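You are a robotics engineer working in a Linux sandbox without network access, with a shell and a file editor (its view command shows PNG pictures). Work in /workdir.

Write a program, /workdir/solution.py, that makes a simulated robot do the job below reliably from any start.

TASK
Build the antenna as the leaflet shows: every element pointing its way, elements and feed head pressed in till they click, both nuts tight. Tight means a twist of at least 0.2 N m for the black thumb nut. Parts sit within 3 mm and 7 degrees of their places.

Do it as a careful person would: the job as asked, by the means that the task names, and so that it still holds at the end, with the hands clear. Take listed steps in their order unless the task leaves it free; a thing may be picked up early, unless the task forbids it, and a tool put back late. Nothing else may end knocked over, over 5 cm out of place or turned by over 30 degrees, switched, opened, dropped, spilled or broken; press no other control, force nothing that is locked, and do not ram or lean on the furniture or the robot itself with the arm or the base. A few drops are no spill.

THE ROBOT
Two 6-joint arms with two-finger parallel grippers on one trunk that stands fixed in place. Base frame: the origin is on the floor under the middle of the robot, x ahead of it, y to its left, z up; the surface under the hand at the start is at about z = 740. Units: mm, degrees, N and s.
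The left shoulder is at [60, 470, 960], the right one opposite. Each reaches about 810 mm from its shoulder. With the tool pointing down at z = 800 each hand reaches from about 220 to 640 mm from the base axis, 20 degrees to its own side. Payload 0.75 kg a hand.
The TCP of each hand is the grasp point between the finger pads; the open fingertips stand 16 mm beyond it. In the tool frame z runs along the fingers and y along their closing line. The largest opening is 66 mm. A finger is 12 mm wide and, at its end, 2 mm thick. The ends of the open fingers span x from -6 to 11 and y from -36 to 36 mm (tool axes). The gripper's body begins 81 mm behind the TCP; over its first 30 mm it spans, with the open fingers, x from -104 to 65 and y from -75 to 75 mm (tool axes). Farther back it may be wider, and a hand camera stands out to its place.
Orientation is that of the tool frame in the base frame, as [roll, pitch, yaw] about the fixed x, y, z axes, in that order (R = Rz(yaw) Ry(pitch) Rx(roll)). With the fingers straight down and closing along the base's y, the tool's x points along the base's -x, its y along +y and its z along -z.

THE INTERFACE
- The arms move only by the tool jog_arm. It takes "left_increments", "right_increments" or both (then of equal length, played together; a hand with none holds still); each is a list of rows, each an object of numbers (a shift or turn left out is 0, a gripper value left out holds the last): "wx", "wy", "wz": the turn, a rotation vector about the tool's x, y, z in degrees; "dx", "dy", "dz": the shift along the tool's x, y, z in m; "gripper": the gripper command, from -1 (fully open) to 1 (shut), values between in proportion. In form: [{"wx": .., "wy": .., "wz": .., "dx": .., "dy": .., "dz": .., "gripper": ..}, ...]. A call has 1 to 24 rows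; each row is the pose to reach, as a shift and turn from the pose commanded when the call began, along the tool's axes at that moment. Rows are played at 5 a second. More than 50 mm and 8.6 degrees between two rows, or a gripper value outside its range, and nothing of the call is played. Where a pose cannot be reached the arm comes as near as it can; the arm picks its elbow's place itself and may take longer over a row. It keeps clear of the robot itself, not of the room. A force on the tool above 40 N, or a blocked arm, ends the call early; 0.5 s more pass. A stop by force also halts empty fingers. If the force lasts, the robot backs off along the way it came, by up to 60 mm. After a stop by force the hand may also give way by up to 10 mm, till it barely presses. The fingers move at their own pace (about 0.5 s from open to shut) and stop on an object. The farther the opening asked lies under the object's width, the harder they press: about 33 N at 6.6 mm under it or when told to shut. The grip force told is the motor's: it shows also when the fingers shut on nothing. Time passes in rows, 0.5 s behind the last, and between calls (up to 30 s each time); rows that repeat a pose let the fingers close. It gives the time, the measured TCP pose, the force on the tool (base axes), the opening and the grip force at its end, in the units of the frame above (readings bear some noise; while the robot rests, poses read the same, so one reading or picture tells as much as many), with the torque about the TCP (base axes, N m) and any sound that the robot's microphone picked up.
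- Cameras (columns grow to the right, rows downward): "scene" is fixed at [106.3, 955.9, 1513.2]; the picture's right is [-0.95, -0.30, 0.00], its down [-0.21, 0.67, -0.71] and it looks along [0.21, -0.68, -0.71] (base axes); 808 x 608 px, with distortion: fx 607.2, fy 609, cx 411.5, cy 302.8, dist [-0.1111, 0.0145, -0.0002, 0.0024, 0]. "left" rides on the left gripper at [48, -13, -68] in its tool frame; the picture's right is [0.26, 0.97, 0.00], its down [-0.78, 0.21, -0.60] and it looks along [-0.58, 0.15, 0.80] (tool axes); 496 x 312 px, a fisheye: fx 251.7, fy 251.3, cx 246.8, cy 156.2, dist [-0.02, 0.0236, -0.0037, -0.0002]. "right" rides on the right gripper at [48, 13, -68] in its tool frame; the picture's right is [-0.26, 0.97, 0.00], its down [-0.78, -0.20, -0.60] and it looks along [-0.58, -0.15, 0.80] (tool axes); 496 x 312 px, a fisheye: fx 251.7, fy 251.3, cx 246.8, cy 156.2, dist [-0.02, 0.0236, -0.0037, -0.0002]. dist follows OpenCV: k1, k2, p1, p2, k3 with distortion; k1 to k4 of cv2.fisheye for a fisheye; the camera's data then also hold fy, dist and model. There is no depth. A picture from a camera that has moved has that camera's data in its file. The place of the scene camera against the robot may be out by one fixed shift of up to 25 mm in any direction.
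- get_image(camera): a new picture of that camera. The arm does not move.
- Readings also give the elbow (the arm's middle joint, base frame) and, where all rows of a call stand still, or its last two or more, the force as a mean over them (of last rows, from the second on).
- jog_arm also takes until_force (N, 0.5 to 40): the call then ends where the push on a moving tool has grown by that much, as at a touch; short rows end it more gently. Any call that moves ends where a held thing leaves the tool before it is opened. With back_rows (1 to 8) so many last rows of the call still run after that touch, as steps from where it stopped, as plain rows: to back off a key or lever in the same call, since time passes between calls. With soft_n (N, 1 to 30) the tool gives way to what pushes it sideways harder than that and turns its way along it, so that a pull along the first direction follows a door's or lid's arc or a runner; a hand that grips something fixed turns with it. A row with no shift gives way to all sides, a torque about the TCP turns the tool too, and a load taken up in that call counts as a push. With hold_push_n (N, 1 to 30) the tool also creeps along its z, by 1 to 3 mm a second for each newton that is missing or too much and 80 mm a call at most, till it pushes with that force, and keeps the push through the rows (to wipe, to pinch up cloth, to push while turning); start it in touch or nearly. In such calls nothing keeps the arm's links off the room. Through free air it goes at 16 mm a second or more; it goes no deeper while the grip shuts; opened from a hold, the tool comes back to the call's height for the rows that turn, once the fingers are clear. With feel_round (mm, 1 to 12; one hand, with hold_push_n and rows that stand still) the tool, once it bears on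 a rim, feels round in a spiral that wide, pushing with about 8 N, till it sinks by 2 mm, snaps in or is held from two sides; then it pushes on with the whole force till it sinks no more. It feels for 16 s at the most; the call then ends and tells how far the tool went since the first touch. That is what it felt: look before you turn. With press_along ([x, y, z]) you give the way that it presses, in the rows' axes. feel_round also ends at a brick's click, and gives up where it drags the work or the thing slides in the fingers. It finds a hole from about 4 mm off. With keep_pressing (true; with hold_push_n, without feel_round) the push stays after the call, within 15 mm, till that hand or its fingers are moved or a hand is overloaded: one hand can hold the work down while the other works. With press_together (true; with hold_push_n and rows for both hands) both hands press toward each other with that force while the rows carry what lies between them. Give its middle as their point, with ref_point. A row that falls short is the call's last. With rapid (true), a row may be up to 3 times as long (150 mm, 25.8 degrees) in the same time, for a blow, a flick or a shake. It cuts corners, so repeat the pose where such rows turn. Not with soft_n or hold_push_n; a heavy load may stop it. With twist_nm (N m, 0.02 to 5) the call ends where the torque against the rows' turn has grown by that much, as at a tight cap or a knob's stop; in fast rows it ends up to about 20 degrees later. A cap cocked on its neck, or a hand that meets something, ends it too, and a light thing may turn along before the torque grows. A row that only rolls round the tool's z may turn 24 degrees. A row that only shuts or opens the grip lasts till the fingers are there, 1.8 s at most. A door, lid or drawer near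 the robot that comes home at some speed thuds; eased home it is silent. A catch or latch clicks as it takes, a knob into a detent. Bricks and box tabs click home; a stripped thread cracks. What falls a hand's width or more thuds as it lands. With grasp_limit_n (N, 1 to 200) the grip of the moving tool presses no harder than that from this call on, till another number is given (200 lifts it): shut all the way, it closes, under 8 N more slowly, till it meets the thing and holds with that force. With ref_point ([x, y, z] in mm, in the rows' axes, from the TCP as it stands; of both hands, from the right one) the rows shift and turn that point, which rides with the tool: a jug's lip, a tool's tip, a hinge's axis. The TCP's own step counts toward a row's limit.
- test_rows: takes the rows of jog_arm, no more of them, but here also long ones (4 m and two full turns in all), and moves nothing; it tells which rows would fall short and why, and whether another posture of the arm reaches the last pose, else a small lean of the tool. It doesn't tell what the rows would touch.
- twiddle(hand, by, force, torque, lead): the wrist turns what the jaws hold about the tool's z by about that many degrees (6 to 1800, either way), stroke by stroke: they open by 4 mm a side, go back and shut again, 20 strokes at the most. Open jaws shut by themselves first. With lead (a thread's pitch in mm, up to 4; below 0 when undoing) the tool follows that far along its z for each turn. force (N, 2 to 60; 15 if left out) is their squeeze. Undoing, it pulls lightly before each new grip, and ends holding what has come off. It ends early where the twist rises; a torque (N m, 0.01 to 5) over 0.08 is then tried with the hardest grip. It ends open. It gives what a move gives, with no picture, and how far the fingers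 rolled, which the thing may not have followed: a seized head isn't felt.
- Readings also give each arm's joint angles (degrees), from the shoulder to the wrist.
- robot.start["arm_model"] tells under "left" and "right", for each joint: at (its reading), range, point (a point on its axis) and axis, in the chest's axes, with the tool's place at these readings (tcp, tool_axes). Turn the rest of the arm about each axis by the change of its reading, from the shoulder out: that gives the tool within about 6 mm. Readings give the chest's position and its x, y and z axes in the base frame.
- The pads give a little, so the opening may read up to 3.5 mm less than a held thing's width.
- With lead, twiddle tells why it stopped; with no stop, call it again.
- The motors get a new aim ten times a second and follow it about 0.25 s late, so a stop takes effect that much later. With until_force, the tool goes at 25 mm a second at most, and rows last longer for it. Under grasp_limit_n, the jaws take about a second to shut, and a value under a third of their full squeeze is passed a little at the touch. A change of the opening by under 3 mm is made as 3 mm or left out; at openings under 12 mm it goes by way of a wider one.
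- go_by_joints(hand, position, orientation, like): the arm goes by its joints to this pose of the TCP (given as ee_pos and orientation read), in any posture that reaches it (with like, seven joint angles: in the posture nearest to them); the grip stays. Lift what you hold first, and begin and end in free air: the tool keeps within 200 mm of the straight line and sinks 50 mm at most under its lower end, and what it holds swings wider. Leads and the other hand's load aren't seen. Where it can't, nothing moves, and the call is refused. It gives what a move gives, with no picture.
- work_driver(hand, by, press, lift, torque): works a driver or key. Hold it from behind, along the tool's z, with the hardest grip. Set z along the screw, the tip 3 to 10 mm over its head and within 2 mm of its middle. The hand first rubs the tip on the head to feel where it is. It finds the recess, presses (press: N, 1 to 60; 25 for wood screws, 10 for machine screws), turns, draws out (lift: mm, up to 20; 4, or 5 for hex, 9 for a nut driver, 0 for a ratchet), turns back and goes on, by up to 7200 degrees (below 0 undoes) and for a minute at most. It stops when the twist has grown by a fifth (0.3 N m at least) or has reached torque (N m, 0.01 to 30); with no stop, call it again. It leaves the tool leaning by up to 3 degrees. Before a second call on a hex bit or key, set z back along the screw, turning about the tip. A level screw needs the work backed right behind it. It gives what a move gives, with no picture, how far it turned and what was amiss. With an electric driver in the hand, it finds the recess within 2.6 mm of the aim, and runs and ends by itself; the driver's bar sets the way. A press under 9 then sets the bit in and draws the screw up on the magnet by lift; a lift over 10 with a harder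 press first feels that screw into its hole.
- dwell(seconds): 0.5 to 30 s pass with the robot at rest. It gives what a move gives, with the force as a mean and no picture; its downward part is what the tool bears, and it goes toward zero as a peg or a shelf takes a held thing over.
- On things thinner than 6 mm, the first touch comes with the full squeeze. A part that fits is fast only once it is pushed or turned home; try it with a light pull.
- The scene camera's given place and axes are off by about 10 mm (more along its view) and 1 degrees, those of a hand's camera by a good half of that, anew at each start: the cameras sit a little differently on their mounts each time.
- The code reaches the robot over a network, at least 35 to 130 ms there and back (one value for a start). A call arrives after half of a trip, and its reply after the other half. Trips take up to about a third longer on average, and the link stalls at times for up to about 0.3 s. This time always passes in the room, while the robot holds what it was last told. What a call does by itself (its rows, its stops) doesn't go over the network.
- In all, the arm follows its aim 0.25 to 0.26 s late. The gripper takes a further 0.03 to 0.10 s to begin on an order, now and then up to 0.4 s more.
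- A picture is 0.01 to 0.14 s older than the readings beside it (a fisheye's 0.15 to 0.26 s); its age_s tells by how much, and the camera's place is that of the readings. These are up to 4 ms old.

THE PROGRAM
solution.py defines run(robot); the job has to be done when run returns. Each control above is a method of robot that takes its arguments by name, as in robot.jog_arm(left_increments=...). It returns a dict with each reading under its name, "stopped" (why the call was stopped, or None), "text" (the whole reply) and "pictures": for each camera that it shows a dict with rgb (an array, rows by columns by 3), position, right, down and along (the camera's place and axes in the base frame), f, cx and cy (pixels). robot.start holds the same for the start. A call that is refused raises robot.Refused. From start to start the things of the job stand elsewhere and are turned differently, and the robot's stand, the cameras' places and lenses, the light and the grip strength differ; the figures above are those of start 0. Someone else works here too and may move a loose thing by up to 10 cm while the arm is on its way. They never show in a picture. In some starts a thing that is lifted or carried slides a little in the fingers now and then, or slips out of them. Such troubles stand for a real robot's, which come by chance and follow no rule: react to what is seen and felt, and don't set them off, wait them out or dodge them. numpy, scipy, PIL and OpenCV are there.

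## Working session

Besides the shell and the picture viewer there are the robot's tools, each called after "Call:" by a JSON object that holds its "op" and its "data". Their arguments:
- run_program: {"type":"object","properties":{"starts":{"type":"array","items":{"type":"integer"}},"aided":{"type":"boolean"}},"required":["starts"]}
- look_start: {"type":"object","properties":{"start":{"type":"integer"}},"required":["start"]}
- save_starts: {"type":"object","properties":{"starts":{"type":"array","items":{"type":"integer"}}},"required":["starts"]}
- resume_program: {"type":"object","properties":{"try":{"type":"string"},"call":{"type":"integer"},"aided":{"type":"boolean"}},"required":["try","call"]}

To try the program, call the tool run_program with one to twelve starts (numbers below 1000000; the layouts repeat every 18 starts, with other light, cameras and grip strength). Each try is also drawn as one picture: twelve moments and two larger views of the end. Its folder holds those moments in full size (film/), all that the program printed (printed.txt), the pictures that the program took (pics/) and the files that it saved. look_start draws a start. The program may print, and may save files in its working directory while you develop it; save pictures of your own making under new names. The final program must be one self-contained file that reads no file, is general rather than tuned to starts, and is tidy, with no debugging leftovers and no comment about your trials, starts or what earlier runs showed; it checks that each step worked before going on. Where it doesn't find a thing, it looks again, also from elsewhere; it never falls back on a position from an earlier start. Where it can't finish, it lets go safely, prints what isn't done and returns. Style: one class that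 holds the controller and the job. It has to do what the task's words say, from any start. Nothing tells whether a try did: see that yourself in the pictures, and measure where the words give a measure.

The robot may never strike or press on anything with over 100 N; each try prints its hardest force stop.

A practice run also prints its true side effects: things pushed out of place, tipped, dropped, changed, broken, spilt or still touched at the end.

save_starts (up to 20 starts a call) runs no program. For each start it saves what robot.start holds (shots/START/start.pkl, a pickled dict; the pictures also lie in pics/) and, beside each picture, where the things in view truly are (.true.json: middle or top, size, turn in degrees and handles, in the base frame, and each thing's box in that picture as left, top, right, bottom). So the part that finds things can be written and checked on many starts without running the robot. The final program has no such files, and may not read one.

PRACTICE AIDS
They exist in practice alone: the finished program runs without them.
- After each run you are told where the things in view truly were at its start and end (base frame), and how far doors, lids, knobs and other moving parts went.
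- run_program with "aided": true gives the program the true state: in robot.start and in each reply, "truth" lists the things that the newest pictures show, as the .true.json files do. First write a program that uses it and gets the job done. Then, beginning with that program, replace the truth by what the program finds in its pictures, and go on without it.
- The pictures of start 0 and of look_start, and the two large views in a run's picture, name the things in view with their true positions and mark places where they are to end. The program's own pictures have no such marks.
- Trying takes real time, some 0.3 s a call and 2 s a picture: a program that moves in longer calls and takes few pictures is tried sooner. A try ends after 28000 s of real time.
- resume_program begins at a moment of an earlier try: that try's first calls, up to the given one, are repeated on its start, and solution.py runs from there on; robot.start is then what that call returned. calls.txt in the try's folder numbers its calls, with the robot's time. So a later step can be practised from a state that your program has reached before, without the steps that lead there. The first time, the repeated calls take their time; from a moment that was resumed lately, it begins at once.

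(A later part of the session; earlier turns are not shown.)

```bash
cd /workdir; cat src/e_kin.py src/f_find.py
```

```text
# ---------------------------------------------------------------- the arms

DOWN = np.diag([-1., 1., -1., 1.])
TIP = move(3.8, 0, 15.6)                    # the grip frame, midway between the fingertips, in the tool frame
UPPER_ARM, FOREARM, HAND, BEND = 305.853, 300., 199.744, 11.227
LOWEST = np.array([-170, -95, 23, -165, 14, -170])
HIGHEST = np.array([170, 66, 170, 165, 121, 170])
SAG = np.array([0, .75, .3, 0, 0, 0])        # how far each joint rests from its aim, friction aside
FRICTION = np.array([.13, .9, .22, .08, .2, .12])   # how far each joint lags behind its aim
CAUTION = np.array([.8, .25, .8, .8, .8, .8])       # the share of that lag that is left out when a nudge turns back
OPEN = 66.
# An arm's errors: joint offsets, give of the wrist joints under the hand's weight, the camera's seat.
USUAL_ERRORS = np.r_[0, -.2, -.15, 0, 0, 0, 0, -.3, 1.2, np.zeros(6)]
ERROR_SPREAD = np.r_[.9, .6, .6, 2, 1.6, 2.7, .3, .4, .3, [.3] * 3, [.2] * 3]


def links(side, joints):
    """The frames of the six joints (each turns about its own z or y) and of the tool."""
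    joints = np.moveaxis(joints, -1, 0)
    frames = [move(60, 470 * side, 960) @ turn('z', joints[0])]
    frames.append(frames[-1] @ turn('y', joints[1] + BEND))
    frames.append(frames[-1] @ move(z=UPPER_ARM) @ turn('y', joints[2] - BEND))
    frames.append(frames[-1] @ move(z=FOREARM) @ turn('z', joints[3]))
    frames.append(frames[-1] @ turn('y', joints[4]))
    frames.append(frames[-1] @ turn('z', joints[5]))
    return frames + [frames[-1] @ move(z=HAND)]


def solve_joints(side, tool):
    """The joint angles for a pose of the tool, elbow up; out of reach, those of the stretched arm."""
    x, y, z = np.moveaxis(tool[..., :3, 3] - HAND * tool[..., :3, 2] - (60, 470 * side, 960), -1, 0)
    cosine = (x * x + y * y + z * z - UPPER_ARM ** 2 - FOREARM ** 2) / (2 * UPPER_ARM * FOREARM)
    elbow = np.arccos(np.clip(cosine, -1, 1))
    shoulder = np.arctan2(np.hypot(x, y), z) - np.arctan2(FOREARM * np.sin(elbow), UPPER_ARM + FOREARM * np.cos(elbow))
    waist, shoulder, elbow = np.degrees([np.arctan2(y, x), shoulder, elbow])
    rest = np.moveaxis(turn('y', -shoulder - elbow) @ turn('z', -waist) @ tool, (-2, -1), (0, 1))
    wrist = np.arctan2([rest[1, 2], np.hypot(rest[0, 2], rest[1, 2]), rest[2, 1]], [rest[0, 2], rest[2, 2], -rest[2, 0]])
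    return np.stack([waist, shoulder - BEND, elbow + BEND, *np.degrees(wrist)], -1)


def leeway(joints):
    """How far the joints are from the nearest of their limits."""
    return np.minimum(joints - LOWEST, HIGHEST - joints).min(-1)


def joint_path(side, stations, pace):
    """Joint angles that lead through the stations, in steps that move the fingertips by about pace."""
    path = [np.array(stations[:1])]
    for a, b in zip(stations, stations[1:]):
        poses = links(side, np.linspace(a, b, 9))[-1] @ TIP
        far, turned = gap(poses[:-1], poses[1:])
        path.append(np.linspace(a, b, int(8 * np.maximum(far, 5 * turned).max() / pace) + 2)[1:])
    return np.vstack(path)


def joint_errors(side, joints, errors):
    """What has to be added to the readings of the joints to get their true angles."""
    frames = links(side, joints)
    lever = apply(frames[5], [-44, -3, 100]) - frames[3][..., :3, 3]
    torques = [.0069 * (lever[..., 0] * link[..., 1, axis] - lever[..., 1] * link[..., 0, axis])
               for link, axis in zip(frames[3:], (2, 1, 2))]
    return errors[:6] + np.stack([0 * torques[0]] * 3 + torques, -1) * np.r_[0, 0, 0, errors[6:9]]


def grip_pose(side, readings, errors):
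    return links(side, readings + joint_errors(side, readings, errors))[-1] @ TIP


def calibrate(arms, boom):
    """Finds the arms' errors and the lower boom's place from all sightings of that boom."""
    def misfit(values):
        pose = move(*values[:2], BOOM_TOP) @ turn('z', values[2])
        rows = [values[2:3]]
        for arm, errors in zip(arms, values[3:].reshape(2, -1)):
            rows.append((errors - USUAL_ERRORS) / ERROR_SPREAD)
            if arm.sightings:
                readings, seen, root = map(np.array, zip(*arm.sightings))
                cameras = grip_pose(arm.side, readings, errors) @ to_pose(errors[9:]) @ arm.mount
                off = np.einsum('nij,nj->ni', root, to_step(inv(cameras @ seen) @ pose))
                size = (off ** 2).sum(1, keepdims=True) / 30 + 1e-9
                rows.append((off * np.sqrt(np.log1p(size) / size)).ravel())
        return np.concatenate(rows)
    values = np.r_[to_step(boom)[[0, 1, 5]], arms[0].errors, arms[1].errors]
    values = least_squares(misfit, values, x_scale='jac', max_nfev=15).x
    arms[0].errors, arms[1].errors = values[3:].reshape(2, -1)
    return move(*values[:2], BOOM_TOP) @ turn('z', values[2])


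# ---------------------------------------------------------------- pictures: finding things

BRIGHTNESS = {'metal': 1.15, 'white': 1.4, 'bright white': 2.1}


def make_view(picture):
    """gain makes the bench top's colour (1, 1, 1); mask holds the depth from which each pixel is hidden."""
    image = picture['rgb'].astype(np.float32)
    return Record(image=image, dist=np.array(picture['dist']), focal=np.array([picture['f'], picture['fy']]),
                  centre=np.array([picture['cx'], picture['cy']]), gain=1 / np.median(image[:70].reshape(-1, 3), 0),
                  mask=np.full(image.shape[:2], 1e9, np.float32))


def find_mount(view, width):
    """The camera's true seat in the grip frame, from a view of the open fingers posed at its nominal seat."""
    fingers, camera, tries = finger_outline(width), view.pose, []
    for depth in range(-18, 19, 6):
        point = camera[:3, 2] * depth
        swing = slide(view, fingers, move(*point), 60, step=3)[1]
        start = move(*apply(camera @ swing @ inv(camera), point))
        tries.append(fit([view], fingers, np.eye(4), [6, 6, 6, .3, .3, .3], start=start, reaches=(8, 5, 3, 2)))
    best = max(tries, key=lambda result: result.score)
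    return inv(best.pose) @ camera, best.score


def finger_mask(view, mount, width):
    """The depth at which each line of sight of a hand's camera meets that hand's fingers."""
    height, breadth = view.mask.shape
    pixels = np.stack(np.meshgrid(np.arange(0, breadth, 2), np.arange(0, height, 2)), -1).reshape(-1, 2) + .5
    fingers = make_shape([(finger_solid(side, width, depths), 'black') for side in (1, -1) for depths in ((0, 53), (53, 63, 80))],
                         spacing=50)
    depth = 1e3 * entry(fingers, mount[:3, 3], apply(mount, rays(view, pixels) * 1e3), .6)
    depth = cv2.erode(depth.reshape(height // 2, -1).astype(np.float32), np.ones((3, 3)))
    return cv2.resize(depth, (breadth, height), interpolation=cv2.INTER_NEAREST)


def painted(view, paint, colours):
    """Which of these colours of a view may be the given paint."""
    grey = (colours * view.gain * [.88, 1, 1.14]).astype(np.float32)
    hue, saturation, value = np.moveaxis(cv2.cvtColor(grey.reshape(-1, 1, 3), cv2.COLOR_RGB2HSV).reshape(grey.shape), -1, 0)
    if paint in BRIGHTNESS:
        return (saturation < .2) & (value > BRIGHTNESS[paint])
    if paint == 'black':
        return value < .68
    window, least = dict(green=(35, .27), blue=(18, .42), purple=(25, .27), wood=(14, .17)).get(paint, (13, .3))
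    return (abs(wrap(hue - HUES[paint])) < window) & (saturation > least) & (value > .45)


def blobs(view, paint, screens=()):
    """The lines of sight to the patches of a paint that lie beside the screens, and the angles (radians) that they span."""
    area = (painted(view, paint, view.image) & (view.mask > 1e3)).astype(np.uint8)
    rows, columns = np.nonzero(area)
    area[rows, columns] = in_sight(view, rays(view, np.c_[columns, rows]) * 900, screens)
    if paint not in HUES:
        area = cv2.morphologyEx(area, cv2.MORPH_OPEN, cv2.getStructuringElement(cv2.MORPH_ELLIPSE, (7, 7)))
    _, _, stats, middles = cv2.connectedComponentsWithStats(area)
    keep = stats[1:, 4] > 4
    return rays(view, middles[1:][keep]) @ view.pose[:3, :3].T, np.sqrt(stats[1:, 4][keep]) / view.focal[0]


def at_height(eye, courses, height):
    return eye + courses * (height - eye[..., 2:]) / np.minimum(courses[..., 2:], -1e-3)


def band_pose(views, height, wanted, screens=()):
    """The level pose of a boom that explains most patches of the bands' colours, and how many of its bands show."""
    points, colours = [np.zeros((0, 3))], []
    for view, (index, colour) in itertools.product(views, enumerate(COLOURS)):
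        found = at_height(view.pose[:3, 3], blobs(view, colour, screens)[0], height - 3)
        found = found[abs(found[:, 0] - 450) < 350]
        points.append(found)
        colours += [index] * len(found)
    points, colours = np.vstack(points)[:, :2], np.array(colours, int)
    few = np.unique(np.c_[(points / 8).round(), colours], axis=0, return_index=True)[1]
    first, second = (index.ravel() for index in np.meshgrid(few, few))
    course, best = points[first] - points[second], (0., np.eye(4))
    for a, b in itertools.combinations(range(len(BANDS)), 2):
        span = BANDS[a, 1] - BANDS[b, 1]
        pairs = (colours[first] == a // 2) & (colours[second] == b // 2) & (abs(norm(course, axis=1) - span) < 6)
        poses = (move(*points[first[pairs]].T, height) @ turn('z', np.degrees(np.arctan2(*(course[pairs] * [-1, 1]).T)))
                 @ move(*-BANDS[a]))
        poses = poses[wanted(poses)]
        if span > 80 and len(poses):
            bands = apply(poses, BANDS)[..., :2]
            scores = sum(np.exp(-(norm(bands[:, k, None] - points[colours == k // 2], axis=-1).min(1, initial=99) / 6) ** 2)
                         for k in range(len(BANDS)))
            best = max(best, (scores.max(), poses[scores.argmax()]), key=lambda pair: pair[0])
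    return best[::-1]


def plan_view(views, area, height, screens):
    """The directions of the edges in a map of the bench at one height, with cells of 2 mm."""
    cells = np.stack(np.meshgrid(np.arange(*area[0], 2.), np.arange(*area[1], 2.), height, indexing='ij'), -1)[:, :, 0]
    total, weights = 0, 1e-30
    for view in views:
        ahead = apply(inv(view.pose), cells.reshape(-1, 3))
        weight = in_sight(view, ahead, screens) * (100 * (view.pose[2, 3] - height) / (ahead ** 2).sum(1)) ** 6
        weight = weight.reshape(cells.shape[:2] + (1,))
        total = total + weight * view.gain * sample(view.image, project(view, ahead.reshape(cells.shape)))
        weights = weights + weight
    known = cv2.erode((weights > 1e-20).astype(np.uint8), np.ones((7, 7)))[..., None]
    return Record(cells=cells, slopes=np.gradient(cv2.GaussianBlur(total / weights, (0, 0), .8), axis=(0, 1)) * known)


def outline_poses(plan, shape, yaws, count):
    """The level poses at which the edges of a shape at its height zero suit a map best."""
    edges = shape.edges[(abs(shape.edges[:, [2, 5]]).max(1) < .1) & (shape.edges[:, 19] >= 0)]
    points = np.vstack([np.linspace(edge[[0, 1, 2, 12, 13, 14]], edge[[3, 4, 5, 12, 13, 14]],
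                                    2 + int(norm(edge[:3] - edge[3:6]) / 2)) for edge in edges])
    slopes = [slope @ -edges[0, 15:18] for slope in plan.slopes]
    slopes = (slopes / (np.hypot(*slopes) + .04)).astype(np.float32)
    size, scores = int(shape.radius / 2) + 2, []
    for yaw in yaws:
        cells = tuple((apply(turn('z', yaw), points[:, :3])[:, :2] / 2).round().astype(int).T + size)
        kernels = np.zeros((2, 2 * size + 1, 2 * size + 1), np.float32)
        for kernel, normals in zip(kernels, unit(apply(turn('z', yaw), points[:, 3:])[:, :2]).T):
            np.add.at(kernel, cells, normals / len(points))
        scores.append(sum(cv2.filter2D(slope, -1, kernel, borderType=cv2.BORDER_CONSTANT)
                          for slope, kernel in zip(slopes, kernels)))
    turns, scores, poses = np.argmax(scores, 0), np.max(scores, 0), []
    for _ in range(count):
        cell = np.unravel_index(scores.argmax(), scores.shape)
        poses.append(move(*plan.cells[cell]) @ turn('z', yaws[turns[cell]]))
        scores[norm(plan.cells - plan.cells[cell], axis=-1) < 20] = -1
    return poses


def meeting_points(views, paint, screens, wanted):
    """Where lines of sight to patches of a paint meet; with a single view, where they reach the bench."""
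    found = [(view.pose[:3, 3], course, span, index) for index, view in enumerate(views)
             for course, span in zip(*blobs(view, paint, screens))]
    if not found:
        return []
    eyes, courses, spans, owners = map(np.array, zip(*found))
    heights = TABLE + np.r_[9, 6:62:3]
    points = np.stack([at_height(eyes, courses, height) for height in heights], 1)
    size = spans[:, None] * norm(points - eyes[:, None], axis=-1)
    ray, level = np.nonzero((size > 13) & (size < 42) & wanted(points))
    points, used = points[ray, level], np.unique(ray)
    if not len(used):
        return []
    agree = np.exp(-(norm(np.cross(points[:, None] - eyes[used], courses[used]), axis=-1) / 5) ** 2)
    result = []
    while len(result) < 12:
        support = sum(agree[:, owners[used] == owner].max(1) for owner in set(owners[used]))
        best = (support * np.where(level == 0, 1, .85)).argmax()
        if support[best] < min(1.4, .9 * len(views)):
            break
        result.append(points[best])
        taken = agree[best] > .1
        agree[:, taken] = 0
        agree[np.isin(ray, used[taken])] = 0
    return result


def nearest_views(views, point, screens, count):
    seeing = [view for view in views if in_sight(view, apply(inv(view.pose), [point]), screens)[0]]
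    return sorted(seeing, key=lambda view: norm(view.pose[:3, 3] - point))[:count]


def paint_share(views, points, paint, screens):
    """For each point, the share of the views seeing it that show the paint there."""
    hits, seen = .1, .25
    for view in views:
        ahead = apply(inv(view.pose), points.reshape(-1, 3))
        visible = in_sight(view, ahead, screens)
        hits = hits + (visible & painted(view, paint, sample(view.image, project(view, ahead))))
        seen = seen + visible
    return (hits / seen).reshape(points.shape[:-1])


def rod_poses(views, thing, hub, screens):
    """Poses of an element with its hub at a point, one for each way that its peg may point."""
    end = thing.shape.corners[:, 0].max()
    poses = (move(*hub) @ turn('z', np.arange(0, 360, 2.))[:, None] @ turn('y', np.arange(-12, 33, 3.))).reshape(-1, 4, 4)
    poses = poses[apply(poses, [end, 0, 0])[:, 2] > TABLE - 2]
    rod = paint_share(views, apply(poses, np.linspace([18, 0, 0], [end - 17, 0, 0], 4)), 'metal', screens)
    cap = paint_share(views, apply(poses, [end - 6, 0, 0]), thing.paint, screens)
    return poses[(rod.mean(1) + cap).argmax()] @ turn('x', np.arange(0, 360, 45.))


def slipped_poses(view, thing, pinch, screens, count=6):
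    """The poses, of those into which a part can slide or swing in a pinch, that suit the paints in a view best."""
    angle, x, z = (axis.ravel() for axis in np.meshgrid(range(-90, 91, 5), range(-21, 22, 3), range(-9, 10, 3)))
    poses = pinch @ turn('y', angle) @ move(x, 0, z) @ inv(pinch) @ thing.pose
    scores = -abs(angle) / 400 - np.hypot(x, z) / 150 - 9 * (distance(thing.shape, apply(inv(poses), pinch[:3, 3])) > 2)
    for points, paint in thing.shape.patches:
        scores += paint_share([view], apply(poses, points), paint, screens).mean(1) * (.5 if paint == 'metal' else 1)
    best = []
    for _ in range(count):
        best.append(scores.argmax())
        scores[(abs(angle - angle[best[-1]]) < 8) & (np.hypot(x - x[best[-1]], z - z[best[-1]]) < 5)] = -9
    return poses[best]


def merit(result):
    """Counts the edges that a fit explains against those that it leaves unexplained."""
    return (result.good - .45).sum()


def best_fit(views, shape, guesses, spread, screens, reach=4):
    """The best fit from any of the guesses that keeps above the bench."""
    screens = screens_before(views, apply(guesses[0], shape.cloud), screens)
    tries = [fit(views, shape, guess, spread, screens, (reach, reach / 2)) for guess in guesses if headroom(shape, guess) > -9]
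    tries = [fit(views, shape, result.pose, spread, screens, (3, 2, 1.5)) for result in sorted(tries, key=merit)[-4:]]
    return max((result for result in tries if result.count > 8 and headroom(shape, result.pose) > -6), key=merit,
               default=Record(pose=guesses[0], score=0., count=0))


def find_part(views, thing, point, screens):
    """The best fit of a small part around a point."""
    views = nearest_views(views, point, screens, 4)
    if views and thing.kind == 'element':
        guesses = rod_poses(views, thing, point, screens)
    else:
        square_sided = thing.kind == 'feed head'
        upright = turn('z', np.arange(0, 90 if square_sided else 1, 18.))
        lying = turn('z', np.arange(0, 360 if square_sided else 180, 20.)) @ turn('x', 90)
        guesses = move(*point) @ np.concatenate([upright, lying] + [upright @ turn('x', 180)] * square_sided)
    return best_fit(views, thing.shape, guesses, [5, 5, 5, 8, 8, 8], screens)
```

```bash
cd /workdir; cat src/g_plan.py src/h_ctl.py
```

```text
# ---------------------------------------------------------------- planning: room, grasps and routes from hand to hand

SHUT = 0.
STANDOFF, HOVER = 40., 4.5
HOPELESS = 70.                              # the cost from which a way is not worth trying
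GAPE = 9.                                   # by how much the fingers open beyond what they are to take


@functools.lru_cache(maxsize=None)
def hand_shape(side, width):
    """Fingers, rail, motor, camera and wrist; all but the fingers with some room to spare."""
    body = [box((-33, 25), (-78, 78), (-133, -84)), box((-111, -30), (-25, 25), (-163, -94)),
            box((33, 65), (-17 - 13 * side, 17 - 13 * side), (-111, -75)), box((-45, 45), (-36, 36), (-260, -125))]
    fingers = [finger_solid(k, width, (0, 53, 63, 80)) for k in (1, -1)]
    return make_shape([(corners, 'black') for corners in fingers + body], spacing=6.)


def clearance(shape, pose, points, limit=16.):
    """How far a shape at a pose keeps from the points, up to a limit."""
    local = (points - pose[:3, 3]) @ pose[:3, :3]
    local = local[((local > shape.bounds[:, 0].min(0) - limit) & (local < shape.bounds[:, 1].max(0) + limit)).all(1)]
    for planes, (low, high) in zip(shape.planes, shape.bounds):
        near = local[((local > low - limit) & (local < high + limit)).all(1)]
        limit = min(limit, (near @ planes[:, :3].T + planes[:, 3]).max(1).min(initial=limit))
        limit = max(limit, -4.)
        if limit < 0:
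            break
    return limit


def headroom(shape, poses):
    """How far a shape keeps above the bench top."""
    return (poses[..., 2, :3] @ shape.corners.T).min(-1) + poses[..., 2, 3] - TABLE


def crowding(room, least, enough):
    """The cost of having so little room."""
    return np.where(room < least, np.inf, 6 * np.clip((enough - room) / (enough - least), 0, 1) ** 2)


def body_room(side, poses, width):
    """How far a hand at these poses keeps from the zones round its base and shoulder that the robot will not enter."""
    finger = np.array([(0, 2, 0), (-10, 9, -21), (8, 9, -21), (-15, 17, -42), (13, 17, -42), (-28, 26, -66), (22, 28, -66)])
    finger = finger + [0, width / 2, 0]
    points = np.vstack([finger, finger * [1, -1, 1], box((-30, 22), (-70, 70), (-90, -130)),
                        box((-108, -70, 62), (0,), (-90,)), (-108, 0, -160)])
    room, near = np.full(poses.shape[:-2], 99.), (poses[..., 0, 3] < 380) & (poses[..., 2, 3] < 1000)
    x, y, z = np.moveaxis(apply(poses[near], points), -1, 0)
    room[near] = np.minimum(np.maximum(x - 176, z - 835), np.maximum(np.hypot(x - 60, y - 470 * side) - 104, z - 916)).min(-1)
    return room


def strain(side, poses, width=OPEN):
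    """The cost of having the fingertips at these poses, for the nearness of the joints' limits and of the robot itself."""
    return crowding(leeway(solve_joints(side, poses @ inv(TIP))), 2, 18) + crowding(body_room(side, poses, width), 4, 26)


def lean(poses):
    return angle_between(poses[..., :3, 2], (0, 0, -1))


def pinches(frames, width, pitches, depths, cost, firm=False, passing=False):
    """Grasps that close along the y of one of the frames. depths: how far the tips pass its origin, and what that costs.
    A firm grasp will do to mount the part, a passing one to hold it between two others."""
    rows = [(pose @ turn('y', pitch) @ turn('z', flip) @ move(z=depth), width, cost + extra + min(abs(pitch), 60) / 30,
             firm and abs(pitch) <= 45, passing and pitch % 30 == 0 and not extra)
            for pose, pitch, flip, (depth, extra) in itertools.product(frames, pitches, (0, 180), depths.items())]
    return np.array(rows, [('pose', float, (4, 4)), ('width', float), ('cost', float), ('firm', bool), ('passing', bool)])


def make_grasps(kind, shape):
    all_round, slanted = range(-180, 180, 15), range(-45, 46, 15)
    if kind == 'element':
        sets = [pinches([DOWN], 18, all_round, {3: 0, 0: 1, -2: 3}, 0, firm=True)]
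        for along, pitch in itertools.product((21, 31, 42, 54, 70, 90, 115, 140), slanted):
            if along < shape.corners[:, 0].max() - 4:
                corner, frames = 4.9 * abs(np.sin(np.radians(pitch))), move(along) @ turn('x', np.arange(0, 360, 15)) @ DOWN
                depths = {(past - corner) / np.cos(np.radians(pitch)): cost for past, cost in ((8, 0), (5, .3), (3.8, 1), (2.7, 2.5))}
                sets.append(pinches(frames, 8, [pitch], depths, 1 + abs(along - 42) / 20, passing=along <= 70))
    elif kind == 'feed head':
        sides = turn('z', np.array([0, 90])) @ DOWN
        sets = [pinches(sides, 22, all_round, {4: 0, 0: 1, -3: 2}, 0, firm=True, passing=True),
                pinches(move(z=-20) @ sides, 8, all_round, {3: 0}, 2, passing=True)]
    elif kind == 'upper boom':
        sets = [pinches([move(0, -174 - off, -10) @ turn('y', roll) @ turn('z', 90) @ DOWN], 20, slanted, {6: 0, 3: 1},
                        abs(off) / 10, firm=roll == 0 and abs(off) <= 30, passing=abs(off) <= 30)
                for off in (0, -15, 15, -30, 30, -50, 50, -80, 80, -120, 120, -160, 160) for roll in (0, 90, 180, 270)]
    else:
        sides = turn('z', np.arange(0, 180, 15)) @ DOWN
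        ends = [sides] + [turn('x', 180) @ sides] * (kind == 'spacer')
        width = 2 * shape.corners[:, 0].max()
        sets = [pinches(np.concatenate(ends), width, slanted, {4: 0, 1: 1, -2: 3}, 0, firm=True, passing=True),
                pinches(sides, width, (-120, -105, -90, -75, -60, 60, 75, 90, 105, 120, 150, 180, -150), {4: 0, 1: 1}, 1)]
    return np.concatenate(sets)


def attitudes(kind, shape):
    """The turns of a part that leave it the same, that leave it looking nearly the same, and in which it lies at rest."""
    quarters, spins, plain = np.arange(0, 360, 90), turn('z', np.arange(0, 360, 15)), np.eye(4)[None]
    if kind == 'element':
        rolls = turn('x', quarters)
        return plain, rolls, turn('y', np.degrees(4.3 / shape.corners[:, 0].max())) @ rolls[1:]
    if kind == 'upper boom':
        rolls = move(z=-10) @ turn('y', quarters) @ move(z=10)
        return plain, rolls, rolls
    if kind == 'feed head':
        faces = np.concatenate([turn('x', quarters), turn('y', quarters[1::2])])
        return turn('z', quarters), faces, faces[1:]
    return np.concatenate([spins] + [spins @ turn('x', 180)] * (kind == 'spacer')), plain, plain


def cheapest(costs, extra, patience=400):
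    """The least sum of a cost and of extra(its index), which is worked out only where it matters; and that index."""
    best = np.inf, None
    for index in np.argsort(costs)[:patience]:
        if not costs[index] < best[0] - .3:
            break
        best = min(best, (costs[index] + extra(index), index), key=lambda pair: pair[0])
    return best


def cheapest_chain(nodes, edges, check_node, check_edge, bound, patience=1500):
    """The cheapest way through layers of nodes with matrices of edges between them. The checks give further costs."""
    checked, best = set(), (bound, None)
    for _ in range(patience):
        totals, back = nodes[0], []
        for edge, node in zip(edges, nodes[1:]):
            sums = totals[:, None] + edge
            back.append(sums.argmin(0))
            totals = sums[back[-1], np.arange(len(node))] + node
        chain = [totals.argmin()]
        total = totals[chain[0]]
        if not total < best[0] - 1:
            break
        for pointers in back[::-1]:
            chain.insert(0, pointers[chain[0]])
        for item in [*enumerate(chain), *zip(itertools.count(), chain, chain[1:])]:
            if item not in checked and total < best[0]:
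                checked.add(item)
                costs, check = (nodes, check_node) if len(item) == 2 else (edges, check_edge)
                extra = check(*item)
                costs[item[0]][item[1:]] += extra
                total += extra
        if total < best[0]:
            best = total, chain
    return best


def meeting_poses(left, right):
    """Poses of a part at which two hands with these grasps might meet in front of the robot, and their costs."""
    x, y, z, yaw, pitch, roll = (axis.ravel() for axis in np.meshgrid(
        (350, 410), (0, 70), TABLE + np.array([150, 190]), (0, -30, 30), (0, 30), (0, -25, 25)))
    down = unit(left[:3, 2] + right[:3, 2])
    across = frame((left[:3, 3] + right[:3, 3]) / 2, down, np.cross(left[:3, 2], right[:3, 2]))
    poses = move(x, y, z) @ turn('z', yaw) @ turn('y', -pitch) @ turn('x', roll) @ turn('x', 180) @ inv(across)
    return poses, (x - 350) / 200 + (z - TABLE - 150) / 40 + (abs(yaw) + pitch + abs(roll)) / 100


def passing_costs(held, wanted):
    """A first estimate of the costs of passing a part from each of some grasps to each of others."""
    angle = angle_between(held[:, None, :3, 2], wanted[:, :3, 2])
    apart = norm(held[:, None, :3, 3] - wanted[:, :3, 3], axis=-1)
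    crossed = abs(held[:, :3, 1] @ wanted[:, :3, 1].T) < .3
    return np.where((angle > 65) & (angle < 150) & ((apart > 14) | crossed), abs(angle - 100) / 30, np.inf)

class Antenna:
    """The controller and the job. A step that goes wrong raises RuntimeError, and the job takes it up again."""

    def __init__(self, robot):
        self.robot = robot
        self.arms = [Record(name=name, side=side, errors=USUAL_ERRORS, sightings=[], lead=np.zeros(6), masks={},
                            gain=None, load=None, parked=False) for name, side in (('left', 1), ('right', -1))]
        self.things, self.tried, self.dice = [], None, np.random.default_rng(0)
        self.add('shoulders', shoulders(), 'black', np.eye(4))
        self.boom = self.add('lower boom', lower_boom(), 'many')
        for colour in COLOURS:
            self.add_parts('element', colour, element(colour), 2)
        self.add_parts('spacer', 'brass', collar(10, 20, 'brass'))
        self.add_parts('spacer', 'white', collar(10, 20, 'white'))
        self.add_parts('upper boom', 'many', upper_boom())
        self.add_parts('nut', 'black', collar(NUT_WIDTH / 2, NUT_HEIGHT, 'black'), 2)
        self.add_parts('feed head', 'white', feed_head())
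        self.steps = self.leaflet_steps()
        self.read(robot.start)
        for arm in self.arms:
            picture = robot.start['pictures'][arm.name]
            arm.mount = inv(arm.tool @ TIP) @ frame(picture['position'], picture['along'], picture['right'])

    def add(self, kind, shape, paint, pose=None, loose=False, **more):
        self.things.append(Record(number=len(self.things), kind=kind, shape=shape, paint=paint, pose=pose, loose=loose, **more))
        return self.things[-1]

    def add_parts(self, kind, paint, shape, count=1):
        same, alike, resting = attitudes(kind, shape)
        for _ in range(count):
            self.add(kind, shape, paint, loose=True, same=same, alike=alike, resting=resting, grasps=make_grasps(kind, shape),
                     last_seen=None)

    def other(self, arm):
        return self.arms[arm is self.arms[0]]

    def holder(self, thing):
        return next((arm for arm in self.arms if arm.load is thing), None)

    # ------------------------------------------------------------ moving

    def read(self, reply):
        self.reply = reply
        for arm in self.arms:
            arm.tool = move(*reply[arm.name + '_ee_pos'])
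            arm.tool[:3, :3] = Rotation.from_euler('xyz', reply[arm.name + '_orientation'], degrees=True).as_matrix()
            arm.opening = reply[arm.name + '_gripper_width']
            self.take_readings(arm, solve_joints(arm.side, arm.tool))
        return reply

    @staticmethod
    def take_readings(arm, readings):
        arm.readings = readings
        arm.joints = readings + joint_errors(arm.side, readings, arm.errors)
        arm.pose = links(arm.side, arm.joints)[-1] @ TIP
        if arm.load:
            arm.load.pose = arm.pose @ inv(arm.grasp['pose'])

    def jog(self, arm, steps, opening=None, **options):
        """Plays steps (mm and degrees) from the commanded pose of the tool."""
        rows = [dict(zip(('dx', 'dy', 'dz', 'wx', 'wy', 'wz'), (step * [.001, .001, .001, 1, 1, 1]).tolist()))
                for step in np.asarray(steps, float)]
        if opening is not None:
            rows = [dict(row, gripper=float(np.clip(1 - 2 * opening / OPEN, -1, 1))) for row in rows]
        try:
            return self.read(self.robot.jog_arm(**{arm.name + '_increments': rows}, **options))
        except self.robot.Refused as refusal:
            raise RuntimeError(f'a move of the {arm.name} arm was refused: {refusal}') from refusal

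    def follow(self, arm, path, opening=None, extra=0., **until):
        """Leads the joints through true angles, one set a row, aiming each ahead by as much as friction holds it back.
        until: what is to end the move early. Tells whether that came about."""
        reached, lead, aims = arm.readings, np.clip(arm.lead, -FRICTION, FRICTION), [arm.readings + arm.lead]
        for target in path - joint_errors(arm.side, path, arm.errors):
            moving = abs(target - reached) > .02
            lead, reached = np.where(moving, np.sign(target - reached) * FRICTION, lead), np.where(moving, target, reached)
            aims.append(reached + lead * (1 + extra))
        poses = links(arm.side, aims - SAG)[-1]
        far, turned = gap(poses[:-1], poses[1:])
        counts = np.maximum(far / 44, turned / 7.8).astype(int) + 1
        aims = np.vstack([aims[0], *[np.linspace(a, b, n + 1)[1:] for a, b, n in zip(aims, aims[1:], counts)], aims[-1]])
        poses = links(arm.side, aims - SAG)[-1]
        for first in range(0, len(poses) - 1, 24):
            stopped = self.jog(arm, to_step(inv(poses[first]) @ poses[first + 1:first + 25]), opening, **until)['stopped']
            far, turned = gap(arm.tool, poses[first:first + 25][-1])
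            if stopped or far > 40 or turned > 9:
                arm.lead = np.zeros(6)
                if stopped and until:
                    return True
                raise RuntimeError(f'the {arm.name} arm was stopped: {stopped or "it fell short"}')
        arm.lead = lead
        return False

    def line(self, arm, goal, opening=None, pace=12.):
        """Moves the fingertips straight to a pose, easing in."""
        far, turned = gap(arm.pose, goal)
        shares = np.linspace(0, 1, int(max(far / pace, turned / 4) + 2.5))[1:]
        path = solve_joints(arm.side, between(arm.pose, goal, np.sin(shares * np.pi / 2)) @ inv(TIP))
        if leeway(path).min() < -4:
            raise RuntimeError(f'the {arm.name} arm cannot reach that far')
        self.follow(arm, path, opening)

    def settle(self, arm, goal, tolerances, point=(0, 0, 0)):
        """Nudges the joints until a point that rides with the hand is where it is when the hand is at the goal.
        tolerances: along and about the room's axes. Joints that need not turn back for it do most of the work.
        Where the hand meets something, it gives up and takes back the nudges that went into pressing."""
        stuck, owed, best, idle = np.zeros(6), np.zeros(6), np.inf, 0
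        for _ in range(14):
            poses = links(arm.side, arm.joints + np.r_[np.zeros((1, 6)), np.eye(6) / 10])[-1] @ TIP
            errors = np.c_[apply(poses, point) - apply(goal, point), to_step(poses @ inv(goal))[:, 3:]] / tolerances
            if abs(errors[0]).max() < 1:
                return True
            idle = idle + 1 if abs(norm(errors[0]) - best) < .15 * best else 0
            best = best if idle else norm(errors[0])
            if idle > 2:
                break
            slopes, effort = (errors[1:] - errors[0]).T * 10, np.full(6, .5)
            for _ in range(2):
                change = -np.linalg.solve(slopes.T @ slopes + np.diag(effort), slopes.T @ errors[0])
                effort = np.where(change * arm.lead < 0, 40 * FRICTION, .5)
            change = np.where(abs(change) * norm(slopes, axis=0) > .25, .85 * change, 0)
            before, extra = arm.joints, np.where(change * arm.lead < 0, -CAUTION, .3 * (stuck * change > 0))
            self.follow(arm, (arm.joints + change)[None], extra=extra)
            stuck = np.where((arm.joints - before) * change < .25 * change ** 2, change, 0)
            owed = np.where((stuck != 0) | (change == 0), owed + stuck + extra * arm.lead, 0)
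        arm.lead = arm.lead + owed
        self.follow(arm, arm.joints[None])
        return False

    def sweep(self, arm, stations, opening=None, pace=32.):
        """Moves by the joints through stations of true angles."""
        path = joint_path(arm.side, [arm.joints, *stations], pace)
        self.follow(arm, np.vstack([path[1:-1], path[-1] + (path[-2] - path[-1]) * np.array([[.45], [.15], [0]])]), opening)


    def surroundings(self, arm, *apart, hands=True):
        """Points on all that an arm has to keep clear of."""
        other = self.other(arm)
        bodies = [(thing.shape, thing.pose) for thing in self.things
                  if thing.pose is not None and thing is not arm.load and thing not in apart]
        bodies += [(hand_shape(other.side, round(other.opening)), other.pose)] * hands
        return np.vstack([apply(pose, shape.cloud) for shape, pose in bodies])

    @staticmethod
    def room(arm, pose, points, opening=None):
        """How far a hand at a pose, and what it holds, keep from the points and from the bench."""
        bodies = [(hand_shape(arm.side, round(opening or arm.opening)), pose)]
        if arm.load:
            bodies.append((arm.load.shape, pose @ inv(arm.grasp['pose'])))
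        return min(min(clearance(shape, place, points), headroom(shape, place)) for shape, place in bodies)

    def travel(self, arm, goal, opening=None):
        """Moves by the joints to a pose, round whatever is in the way."""
        def joints_at(pose):
            return np.clip(solve_joints(arm.side, pose @ inv(TIP)), LOWEST + 1, HIGHEST - 1)

        def trouble(index):
            poses = links(arm.side, joint_path(arm.side, [arm.joints, *ways[index]], 14))[-1] @ TIP
            steps = np.arange(len(poses))
            needed = np.minimum(15, np.minimum(ends[0] - 2 + 3 * steps, ends[1] - 2 + 3 * steps[::-1]))
            margin = body_room(arm.side, poses, widest)
            cost = 2 * max(0, min(22, margin[0], margin[-1]) - margin.min())
            for step in np.argsort(poses[:, 2, 3]):
                cost += max(0, needed[step] - self.room(arm, poses[step], points, widest)) ** 2 / 4
                if cost > 60:
                    return np.inf
            return cost

        points, widest, end = self.surroundings(arm), max(arm.opening, opening or 0), joints_at(goal)
        ends = [self.room(arm, pose, points, widest) for pose in (arm.pose, goal)]
        ways = [[end]]
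        for heights in itertools.product((0, 40, 100, 170), repeat=2):
            lifted = [joints_at(move(z=height) @ pose) for height, pose in zip(heights, (arm.pose, goal))]
            for x, z in ((0, 0), (380, 950), (420, 1030)):
                middle = links(arm.side, (lifted[0] + lifted[1]) / 2)[-1] @ TIP
                ways.append(lifted[:1] + [joints_at(placed(middle, (x, middle[1, 3], z)))] * (x > 0) + lifted[1:] + [end])
        lengths = np.array([norm(np.diff([arm.joints, *way], axis=0), axis=1).sum() / 25 for way in ways])
        index = cheapest(lengths, trouble)[1]
        if index is None:
            raise RuntimeError(f'the {arm.name} arm finds no free way')
        arm.parked = False
        self.sweep(arm, ways[index], opening)

    def park(self, arm):
        if not arm.parked:
            self.travel(arm, move(280, 540 * arm.side, 1000) @ DOWN)
            arm.parked = True

    def set_fingers(self, arm, opening):
        self.jog(arm, np.zeros((3, 6)), opening)
```

```bash
cd /workdir; cat src/i_look.py
```

```text
    # ------------------------------------------------------------ looking

    def screens(self, *apart):
        """The known things, as what may hide others."""
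        return [(thing.shape, thing.pose, .5) for thing in self.things if thing.pose is not None and thing not in apart]

    def pose_view(self, view):
        """Gives a view its camera's place and its finger mask, by the present calibration."""
        arm = self.arms[view.side < 0]
        view.pose = grip_pose(arm.side, view.readings, arm.errors) @ to_pose(arm.errors[9:]) @ arm.mount
        if arm.gain is not None:
            if view.opening not in arm.masks:
                arm.masks[view.opening] = finger_mask(view, arm.mount, view.opening)
            view.gain, view.mask = arm.gain, arm.masks[view.opening]
        return view

    def look(self, arm):
        self.read(self.robot.dwell(seconds=.5))
        view = make_view(self.robot.get_image(camera=arm.name)['pictures'][arm.name])
        view.side, view.readings, view.opening = arm.side, arm.readings, round(arm.opening)
        return self.pose_view(view)

    def vantage(self, arm, target, reach, like, *apart):
        """A pose of the hand, turned much as like is, from which its camera sees a point at that reach; and its cost."""
        yaw, pitch, roll, stretch = (axis.ravel() for axis in np.meshgrid(
            (0, -20, 20, -45, 45, -90, 90, -135, 135, 180), (0, -15, 15, -30, 30), (0, -15, 15, -30, 30), (1, 1.25, 1.6)))
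        aims = apply(arm.mount, np.outer(reach * stretch, unit(np.array([0, -.3, 1]))))
        poses = move(*target) @ turn('y', pitch) @ turn('x', roll) @ turn('z', yaw) @ placed(like, 0) @ move(*-aims.T)
        costs = abs(yaw) / 40 + np.hypot(pitch, roll) / 15 + 8 * (stretch - 1) + strain(arm.side, poses)
        points = self.surroundings(arm, hands=False)
        screens = [(shape, inv(pose)) for shape, pose, _ in self.screens(arm.load, *apart)]

        def trouble(index):
            eye = apply(poses[index], arm.mount[:3, 3])
            hidden = any(entry(shape, apply(local, eye), apply(local, [target]))[0] < .93 for shape, local in screens)
            return crowding(self.room(arm, poses[index], points), 14, 16) + 3 * hidden
        cost, index = cheapest(costs, trouble, 150)
        return cost, None if index is None else poses[index]

    def look_at(self, arms, target, reach, like, *apart):
        """A view of a point by whichever of the arms has the best one, in a list that is empty if none has any."""
        options = [(*self.vantage(arm, target, reach, like, *apart), arm) for arm in arms]
        _, pose, arm = min(options, key=lambda option: option[0] + 3 * (option[2].load is not None) + option[2].parked)
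        if pose is None:
            return []
        self.park(self.other(arm))
        self.travel(arm, pose, None if arm.load else OPEN)
        return [self.look(arm)]

    def sight_boom(self, view):
        """Finds the lower boom in a view and takes that into the calibration."""
        arm, boom = self.arms[view.side < 0], self.boom
        reach = 40 if not arm.sightings else 24 if len(arm.sightings) < 4 else 12
        swing = slide(self.pose_view(view), boom.shape, boom.pose, reach)[1]
        result = fit([view], boom.shape, view.pose @ swing @ inv(view.pose) @ boom.pose, [10, 10, 10, 3, 3, 3],
                     reaches=(7, 5, 3, 2, 1.5))
        if result.score > .45 and result.count > 110:
            root = np.linalg.cholesky(result.knowledge + 1e-6 * np.eye(6)).T
            arm.sightings.append((view.readings, inv(view.pose) @ result.pose, root))
            boom.pose = calibrate(self.arms, boom.pose)

    def seat_camera(self, arm, views):
        """Finds how a camera sits on its hand, from what stays the same in its views: the open fingers."""
        still = Record(**vars(views[0]))
        still.image, still.gain = (np.median([getattr(view, name) for view in views], 0).astype(np.float32)
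                                   for name in ('image', 'gain'))
        still.pose = arm.mount
        mount, score = find_mount(still, arm.opening)
        if score > .6:
            arm.mount, arm.gain, arm.masks = mount, still.gain, {}
        return score > .6

    def find_lower_boom(self):
        """Looks along the bench from above until the colour bands of the lower boom show."""
        left, views = self.arms[0], []
        for x, y, yaw in ((380, 200, 0), (380, 330, 0), (360, 80, 0), (420, 460, 0), (480, 260, 20), (300, 260, -20)):
            self.travel(left, move(x, y, TABLE + 250) @ turn('z', yaw) @ DOWN, OPEN)
            views.append(self.look(left))
            pose, bands = max((band_pose([view], BOOM_TOP, lambda poses: (poses[:, 1, 1] > .95) & (poses[:, 0, 3] > 370))
                               for view in views), key=lambda found: found[1])
            if len(views) > 1 and bands > 6:
                self.boom.pose = pose
                return views
        raise RuntimeError('the lower boom is not to be seen')

    def calibrate_arms(self):
        """Shows the lower boom to each hand's camera from several sides, and learns how arms and cameras are off."""
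        self.park(self.arms[1])
        views = self.find_lower_boom()
        slants = ((0, 0, 0, 250), (0, 15, 25, 200), (70, 0, -15, 210), (165, 25, 0, 240), (-65, -10, 0, 210), (-15, -30, 0, 200),
                  (0, -10, -30, 200))
        for arm, places in zip(self.arms, ((150, 230, 200, 150, 70, 110, 60), (250, 270, 240, 260, 290, 230, 280))):
            for attempt in range(3):
                for place, (yaw, pitch, roll, reach) in zip(places, slants):
                    like = turn('y', pitch) @ turn('x', roll * arm.side * -1) @ turn('z', yaw * arm.side + 20 * attempt) @ DOWN
                    views += self.look_at([arm], apply(self.boom.pose, (0, -place, 0)), reach + 25, like)
                own = [view for view in views if view.side == arm.side]
                arm.sightings = []
                if self.seat_camera(arm, own):
                    for view in own:
                        self.sight_boom(view)
                if len(arm.sightings) >= 5:
                    break
            else:
                raise RuntimeError(f'the {arm.name} camera does not make out the lower boom')
        return views

    def stations(self, yaw=0.):
        """Views that cover the bench, one after the other."""
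        for row, y in enumerate(np.linspace(BENCH[1][1] - 90, BENCH[1][0] + 90, 7)):
            for x in (-150, 90)[::1 if row % 2 else -1]:
                target = apply(self.boom.pose, (x, y, FLOOR))
                yield from self.look_at(self.arms, target, 320, turn('z', yaw) @ DOWN)

    def find_fixtures(self, views):
        """Finds the leaflet, the racks, the trays and the like, to keep clear of them."""
        self.add('stand', stand(), 'white', self.boom.pose)
        self.add('base plate', base_plate(), 'black', self.boom.pose)
        screens, area = self.screens(), BENCH + self.boom.pose[:2, 3:]
        board = leaflet()
        plan = plan_view(views, [(area[0, 1] - 160, area[0, 1] + 40), area[1]], TABLE, screens)
        guess = outline_poses(plan, board, np.arange(-15, 15, .5), 1)[0]
        near = nearest_views(views, apply(guess, (20, 0, 30)), [], 6)
        self.add('leaflet', board, 'many', fit(near, board, guess, [8, 8, .1, .1, 10, 2], screens, (8, 5, 3, 2)).pose)
        self.detect(views, [True])
        screens = self.screens()
        plans = {height: plan_view(views, area, TABLE + height, screens) for height in (8, 20)}
        for kind, (shape, paint, height, count) in fixtures().items():
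            guesses = outline_poses(plans[8 if height < 10 else 20], shape, np.arange(-45, 45, 2.), count + 3)
            results = [fit(nearest_views(views, guess[:3, 3], screens, 5), shape, placed(guess, (*guess[:2, 3], TABLE + height)),
                           [4, 4, 1, .3, .3, 3], screens) for guess in guesses]
            for result in sorted(results, key=merit)[-count:]:
                if result.score > .3:
                    self.add(kind, shape, paint, result.pose)

    def vacant(self, points, others=None):
        """Which points lie over the bench, before the leaflet and outside some things (all known ones unless told)."""
        flat = points.reshape(-1, 3)
        local = apply(inv(self.boom.pose), flat)[:, :2]
        free = ((local > np.array(BENCH)[:, 0]) & (local < np.array(BENCH)[:, 1])).all(1)
        for thing in self.things:
            if thing.kind == 'leaflet':
                local = apply(inv(thing.pose), flat)
                free &= (local[:, 0] < 0) | (abs(local[:, 1]) > 220)
            elif thing.pose is not None and free.any() and (others is None or thing in others):
                free[free] = distance(thing.shape, apply(inv(thing.pose), flat[free])) > 3
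        return free.reshape(points.shape[:-1])

    def candidates(self, views, thing):
        """Fits of a part at all the places in the views where it might be."""
        def masks(*paints):
            return [(other.shape, other.pose, 1.5) for other in self.things
                    if other.pose is not None and (other.paint in paints or other.kind == 'element')]
        screens = self.screens()
        if thing.kind == 'upper boom':
            pose = band_pose(views, TABLE + 25, lambda poses: self.vacant(apply(poses, thing.shape.middle + [0, 0, 8])),
                             masks('many'))[0]
            near = nearest_views(views, apply(pose, thing.shape.middle), [], 6)
            return [best_fit(near, thing.shape, pose @ thing.alike, [6, 6, 6, 3, 8, 3], screens, 6)]
        points = meeting_points(views, thing.paint, masks('many', thing.paint), self.vacant)
        if thing.paint == 'white':
            points += meeting_points(views, 'bright white', masks('many'), self.vacant)
            points += [apply(other.pose, (0, 0, 11)) for other in self.things if other.kind == 'holder']
        return [find_part(views, thing, point, screens) for index, point in enumerate(points)
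                if all(norm(point - earlier) > 4 for earlier in points[:index])]

    def missing(self):
        return [thing for thing in self.things if thing.pose is None]

    def detect(self, views, sizes=(True, False)):
        """Looks in the views for the parts whose places are not known. The large one and the best fits are dealt out first."""
        for large in sizes:
            sorts = {(thing.kind, thing.paint): thing for thing in self.missing() if (thing.kind == 'upper boom') == large}
            finds = [(result, sort) for sort, thing in sorts.items() for result in self.candidates(views, thing)]
            for result, sort in sorted(finds, key=lambda find: -find[0].score * find[0].count / (find[0].count + 10)):
                thing = next((thing for thing in self.missing() if (thing.kind, thing.paint) == sort), None)
                if thing and result.score > .42 and result.count > 20 and self.vacant(result.pose[:3, 3]):
                    near = nearest_views(views, apply(result.pose, thing.shape.middle), [], 5)
                    screens = screens_before(near, apply(result.pose, thing.shape.cloud), self.screens())
                    thing.pose = self.resting_fit(near, thing, result.pose, screens).pose

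    def bedded(self, thing, pose):
        """A part's pose, set down onto what the part lies on if that is near."""
        points = apply(pose, thing.shape.cloud)
        drop = points[:, 2].min() - TABLE
        if thing.kind == 'upper boom' and drop > 4:     # its rest hardly shows under it
            drop -= 8
        for other in self.things:
            if other.kind in ('tray', 'rest', 'rack', 'holder', 'base plate'):
                top = headroom(other.shape, other.pose) + TABLE + np.ptp(other.shape.corners[:, 2])
                over = distance(other.shape, apply(inv(other.pose), points * [1, 1, 0] + [0, 0, top - 2])) < -1
                drop = (points[over, 2] - top).min(initial=drop)
        return move(z=-drop) @ pose if abs(drop) < 6 else pose

    def resting_fit(self, views, thing, rough, screens):
        """Refines a pose of a part that lies on something: flat on a face, unless the views clearly say otherwise."""
        size, middle = np.ptp(thing.shape.corners, axis=0), apply(rough, thing.shape.middle)
        along = rough[:3, size.argmax()] * (size.max() > 50)
        faces = np.vstack([rough[:3, :3].T, -rough[:3, :3].T])
        swing = np.cross(faces[faces[:, 2].argmax()], unit([0, 0, 1] - along * along[2]))
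        flat = placed(to_pose(np.r_[0, 0, 0, unit(swing) * np.degrees(np.arcsin(norm(swing)))]), middle) @ move(*-middle) @ rough
        about = frame(middle, (0, 0, 1), along + [1e-3, 0, 0])
        flat, free = (fit(views, thing.shape, self.bedded(thing, pose), [4, 4, 1, *tilts, 6], screens, (4, 2, 1.5), pose, about)
                      for pose, tilts in ((flat, (.3, 3 if along.any() else .3)), (rough, (4, 4))))
        return free if merit(free) > merit(flat) + 2 + .05 * flat.count else flat

    def survey(self):
        views, more = self.calibrate_arms(), list(self.stations())
        for view in more:
            self.sight_boom(view)
        views = [self.pose_view(view) for view in views + more]
        self.read(self.reply)
        self.find_fixtures(views)
        self.detect(views)
        for yaw in (70, -70):
            if self.missing():
                views += self.stations(yaw)
                self.detect(views)

    @staticmethod
    def lose(thing):
        if thing.pose is not None:
            thing.last_seen, thing.pose = apply(thing.pose, thing.shape.middle), None

    def search(self, thing, views=()):
        """Looks for a part: in the views at hand, round the place where it was, and then all over the bench."""
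        def more_views():
            for yaw, pitch, roll in ((0, 0, 0), (20, -20, 20), (-60, 10, -20)) if thing.last_seen is not None else ():
                like = turn('y', pitch) @ turn('x', roll) @ turn('z', yaw) @ DOWN
                yield self.look_at(self.arms, np.r_[thing.last_seen[:2], TABLE], 300, like)
            for yaw in (0, 70, -70):
                yield list(self.stations(yaw))
                for other in self.things:
                    if other.loose and other.paint == thing.paint and not self.holder(other):
                        self.lose(other)
        views = list(views)
        for fresh in more_views():
            views += fresh
            if len(views) > 1:
                self.detect(views)
            if thing.pose is not None:
                return
        raise RuntimeError(f'the {thing.paint} {thing.kind} is not to be found')

    def confirm(self, thing, views):
        """Refines the pose of a part on the bench. Tells whether it lies as was thought; if not, it is sought."""
        before = thing.pose
        screens = screens_before(views, apply(before, thing.shape.cloud), self.screens(thing))
        rough = best_fit(views, thing.shape, before @ thing.alike, [3, 3, 3, 5, 5, 5], screens, 6).pose
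        result = self.resting_fit(views, thing, rough, screens)
        latest = fit(views[-1:], thing.shape, result.pose, [.5] * 6, screens, (1.5,))
        if result.score < .38 or (latest.count > 15 and latest.score < .25):
            self.lose(thing)
            self.search(thing, views[-1:])
            return False
        thing.pose = result.pose
        far, turned = gap(before, thing.pose)
        return far < 5 and turned < 12

    def fit_load(self, arm, view):
        """The best fit, in a view by either camera, of the part in a hand. It may have slid or swung between the pads."""
        thing, own = arm.load, view.side == arm.side
        screens = self.screens(thing) + [(hand_shape(arm.side, round(arm.opening)), arm.pose, .5)] * (not own)
        shape, spread = thing.shape, [2, .5, 1.2, 1, 3, 1] if own else [2, 1.2, 1.2, 5, 4, .25]
        if own and thing.kind == 'element':     # seen from within its plane, the bare rod misleads as to its slope
            shape, spread[4] = Record(**{**vars(shape), 'edges': shape.edges[shape.edges[:, 19] != 2]}), .7

        def best_of(poses):
            near = screens_before([view], apply(poses, shape.cloud[::9]).reshape(-1, 3), screens)
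            return max((fit([view], shape, guess, spread, near, (8, 5, 3, 2, 1.5), about=arm.pose)
                        for pose in poses for guess in pose @ thing.alike[:1 if own else None]), key=merit)
        kept = best_of(thing.pose[None])
        if kept.score > .5:
            return kept
        slipped = best_of(slipped_poses(view, thing, arm.pose @ move(z=-4), screens))
        return slipped if merit(slipped) > merit(kept) + 2 + .05 * kept.count else kept

    def measure_load(self, arm, view):
        """Finds how a part sits in a hand. Tells whether it sits as was thought."""
        thing, before, result = arm.load, arm.load.pose, self.fit_load(arm, view)
        if result.score < .35:
            self.examine(arm)
            return False
        thing.pose, arm.grasp['pose'] = result.pose, inv(result.pose) @ arm.pose
        far, turned = gap(before, result.pose)
        return far < 6 and turned < 12

    def examine(self, arm):
        """Shows a held part from its side to the other hand's camera. If that does not help, it is laid down to be sought."""
        thing, other = arm.load, self.other(arm)
        self.park(other)
        pose = move(360, 50 * arm.side, TABLE + 215) @ turn('x', -30 * arm.side) @ DOWN
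        self.travel(arm, pose)
        self.check_load(arm)
        aim = apply(other.mount, (0, -50, 170))
        self.travel(other, placed(turn('x', 50 * arm.side) @ DOWN, pose[:3, 3]) @ move(*-aim), OPEN)
        result = self.fit_load(arm, self.look(other))
        self.park(other)
        if result.score > .35:
            thing.pose, arm.grasp['pose'] = result.pose, inv(result.pose) @ arm.pose
        else:
            self.relocate(thing, lambda: 0.)
            self.lose(thing)
            raise RuntimeError(f'the {thing.paint} {thing.kind} did not show in the {arm.name} hand')

    def site(self, view, step):
        """Where a step's place on the antenna appears to lie in a view."""
        base, goal = step.base, step.base.pose @ step.place
        result = fit([view], base.shape, base.pose, [2, 2, 1, .5, .5, .6], self.screens(base), (6, 4, 2, 1.5), about=goal)
        return result.pose @ step.place if result.score > .35 else goal
```

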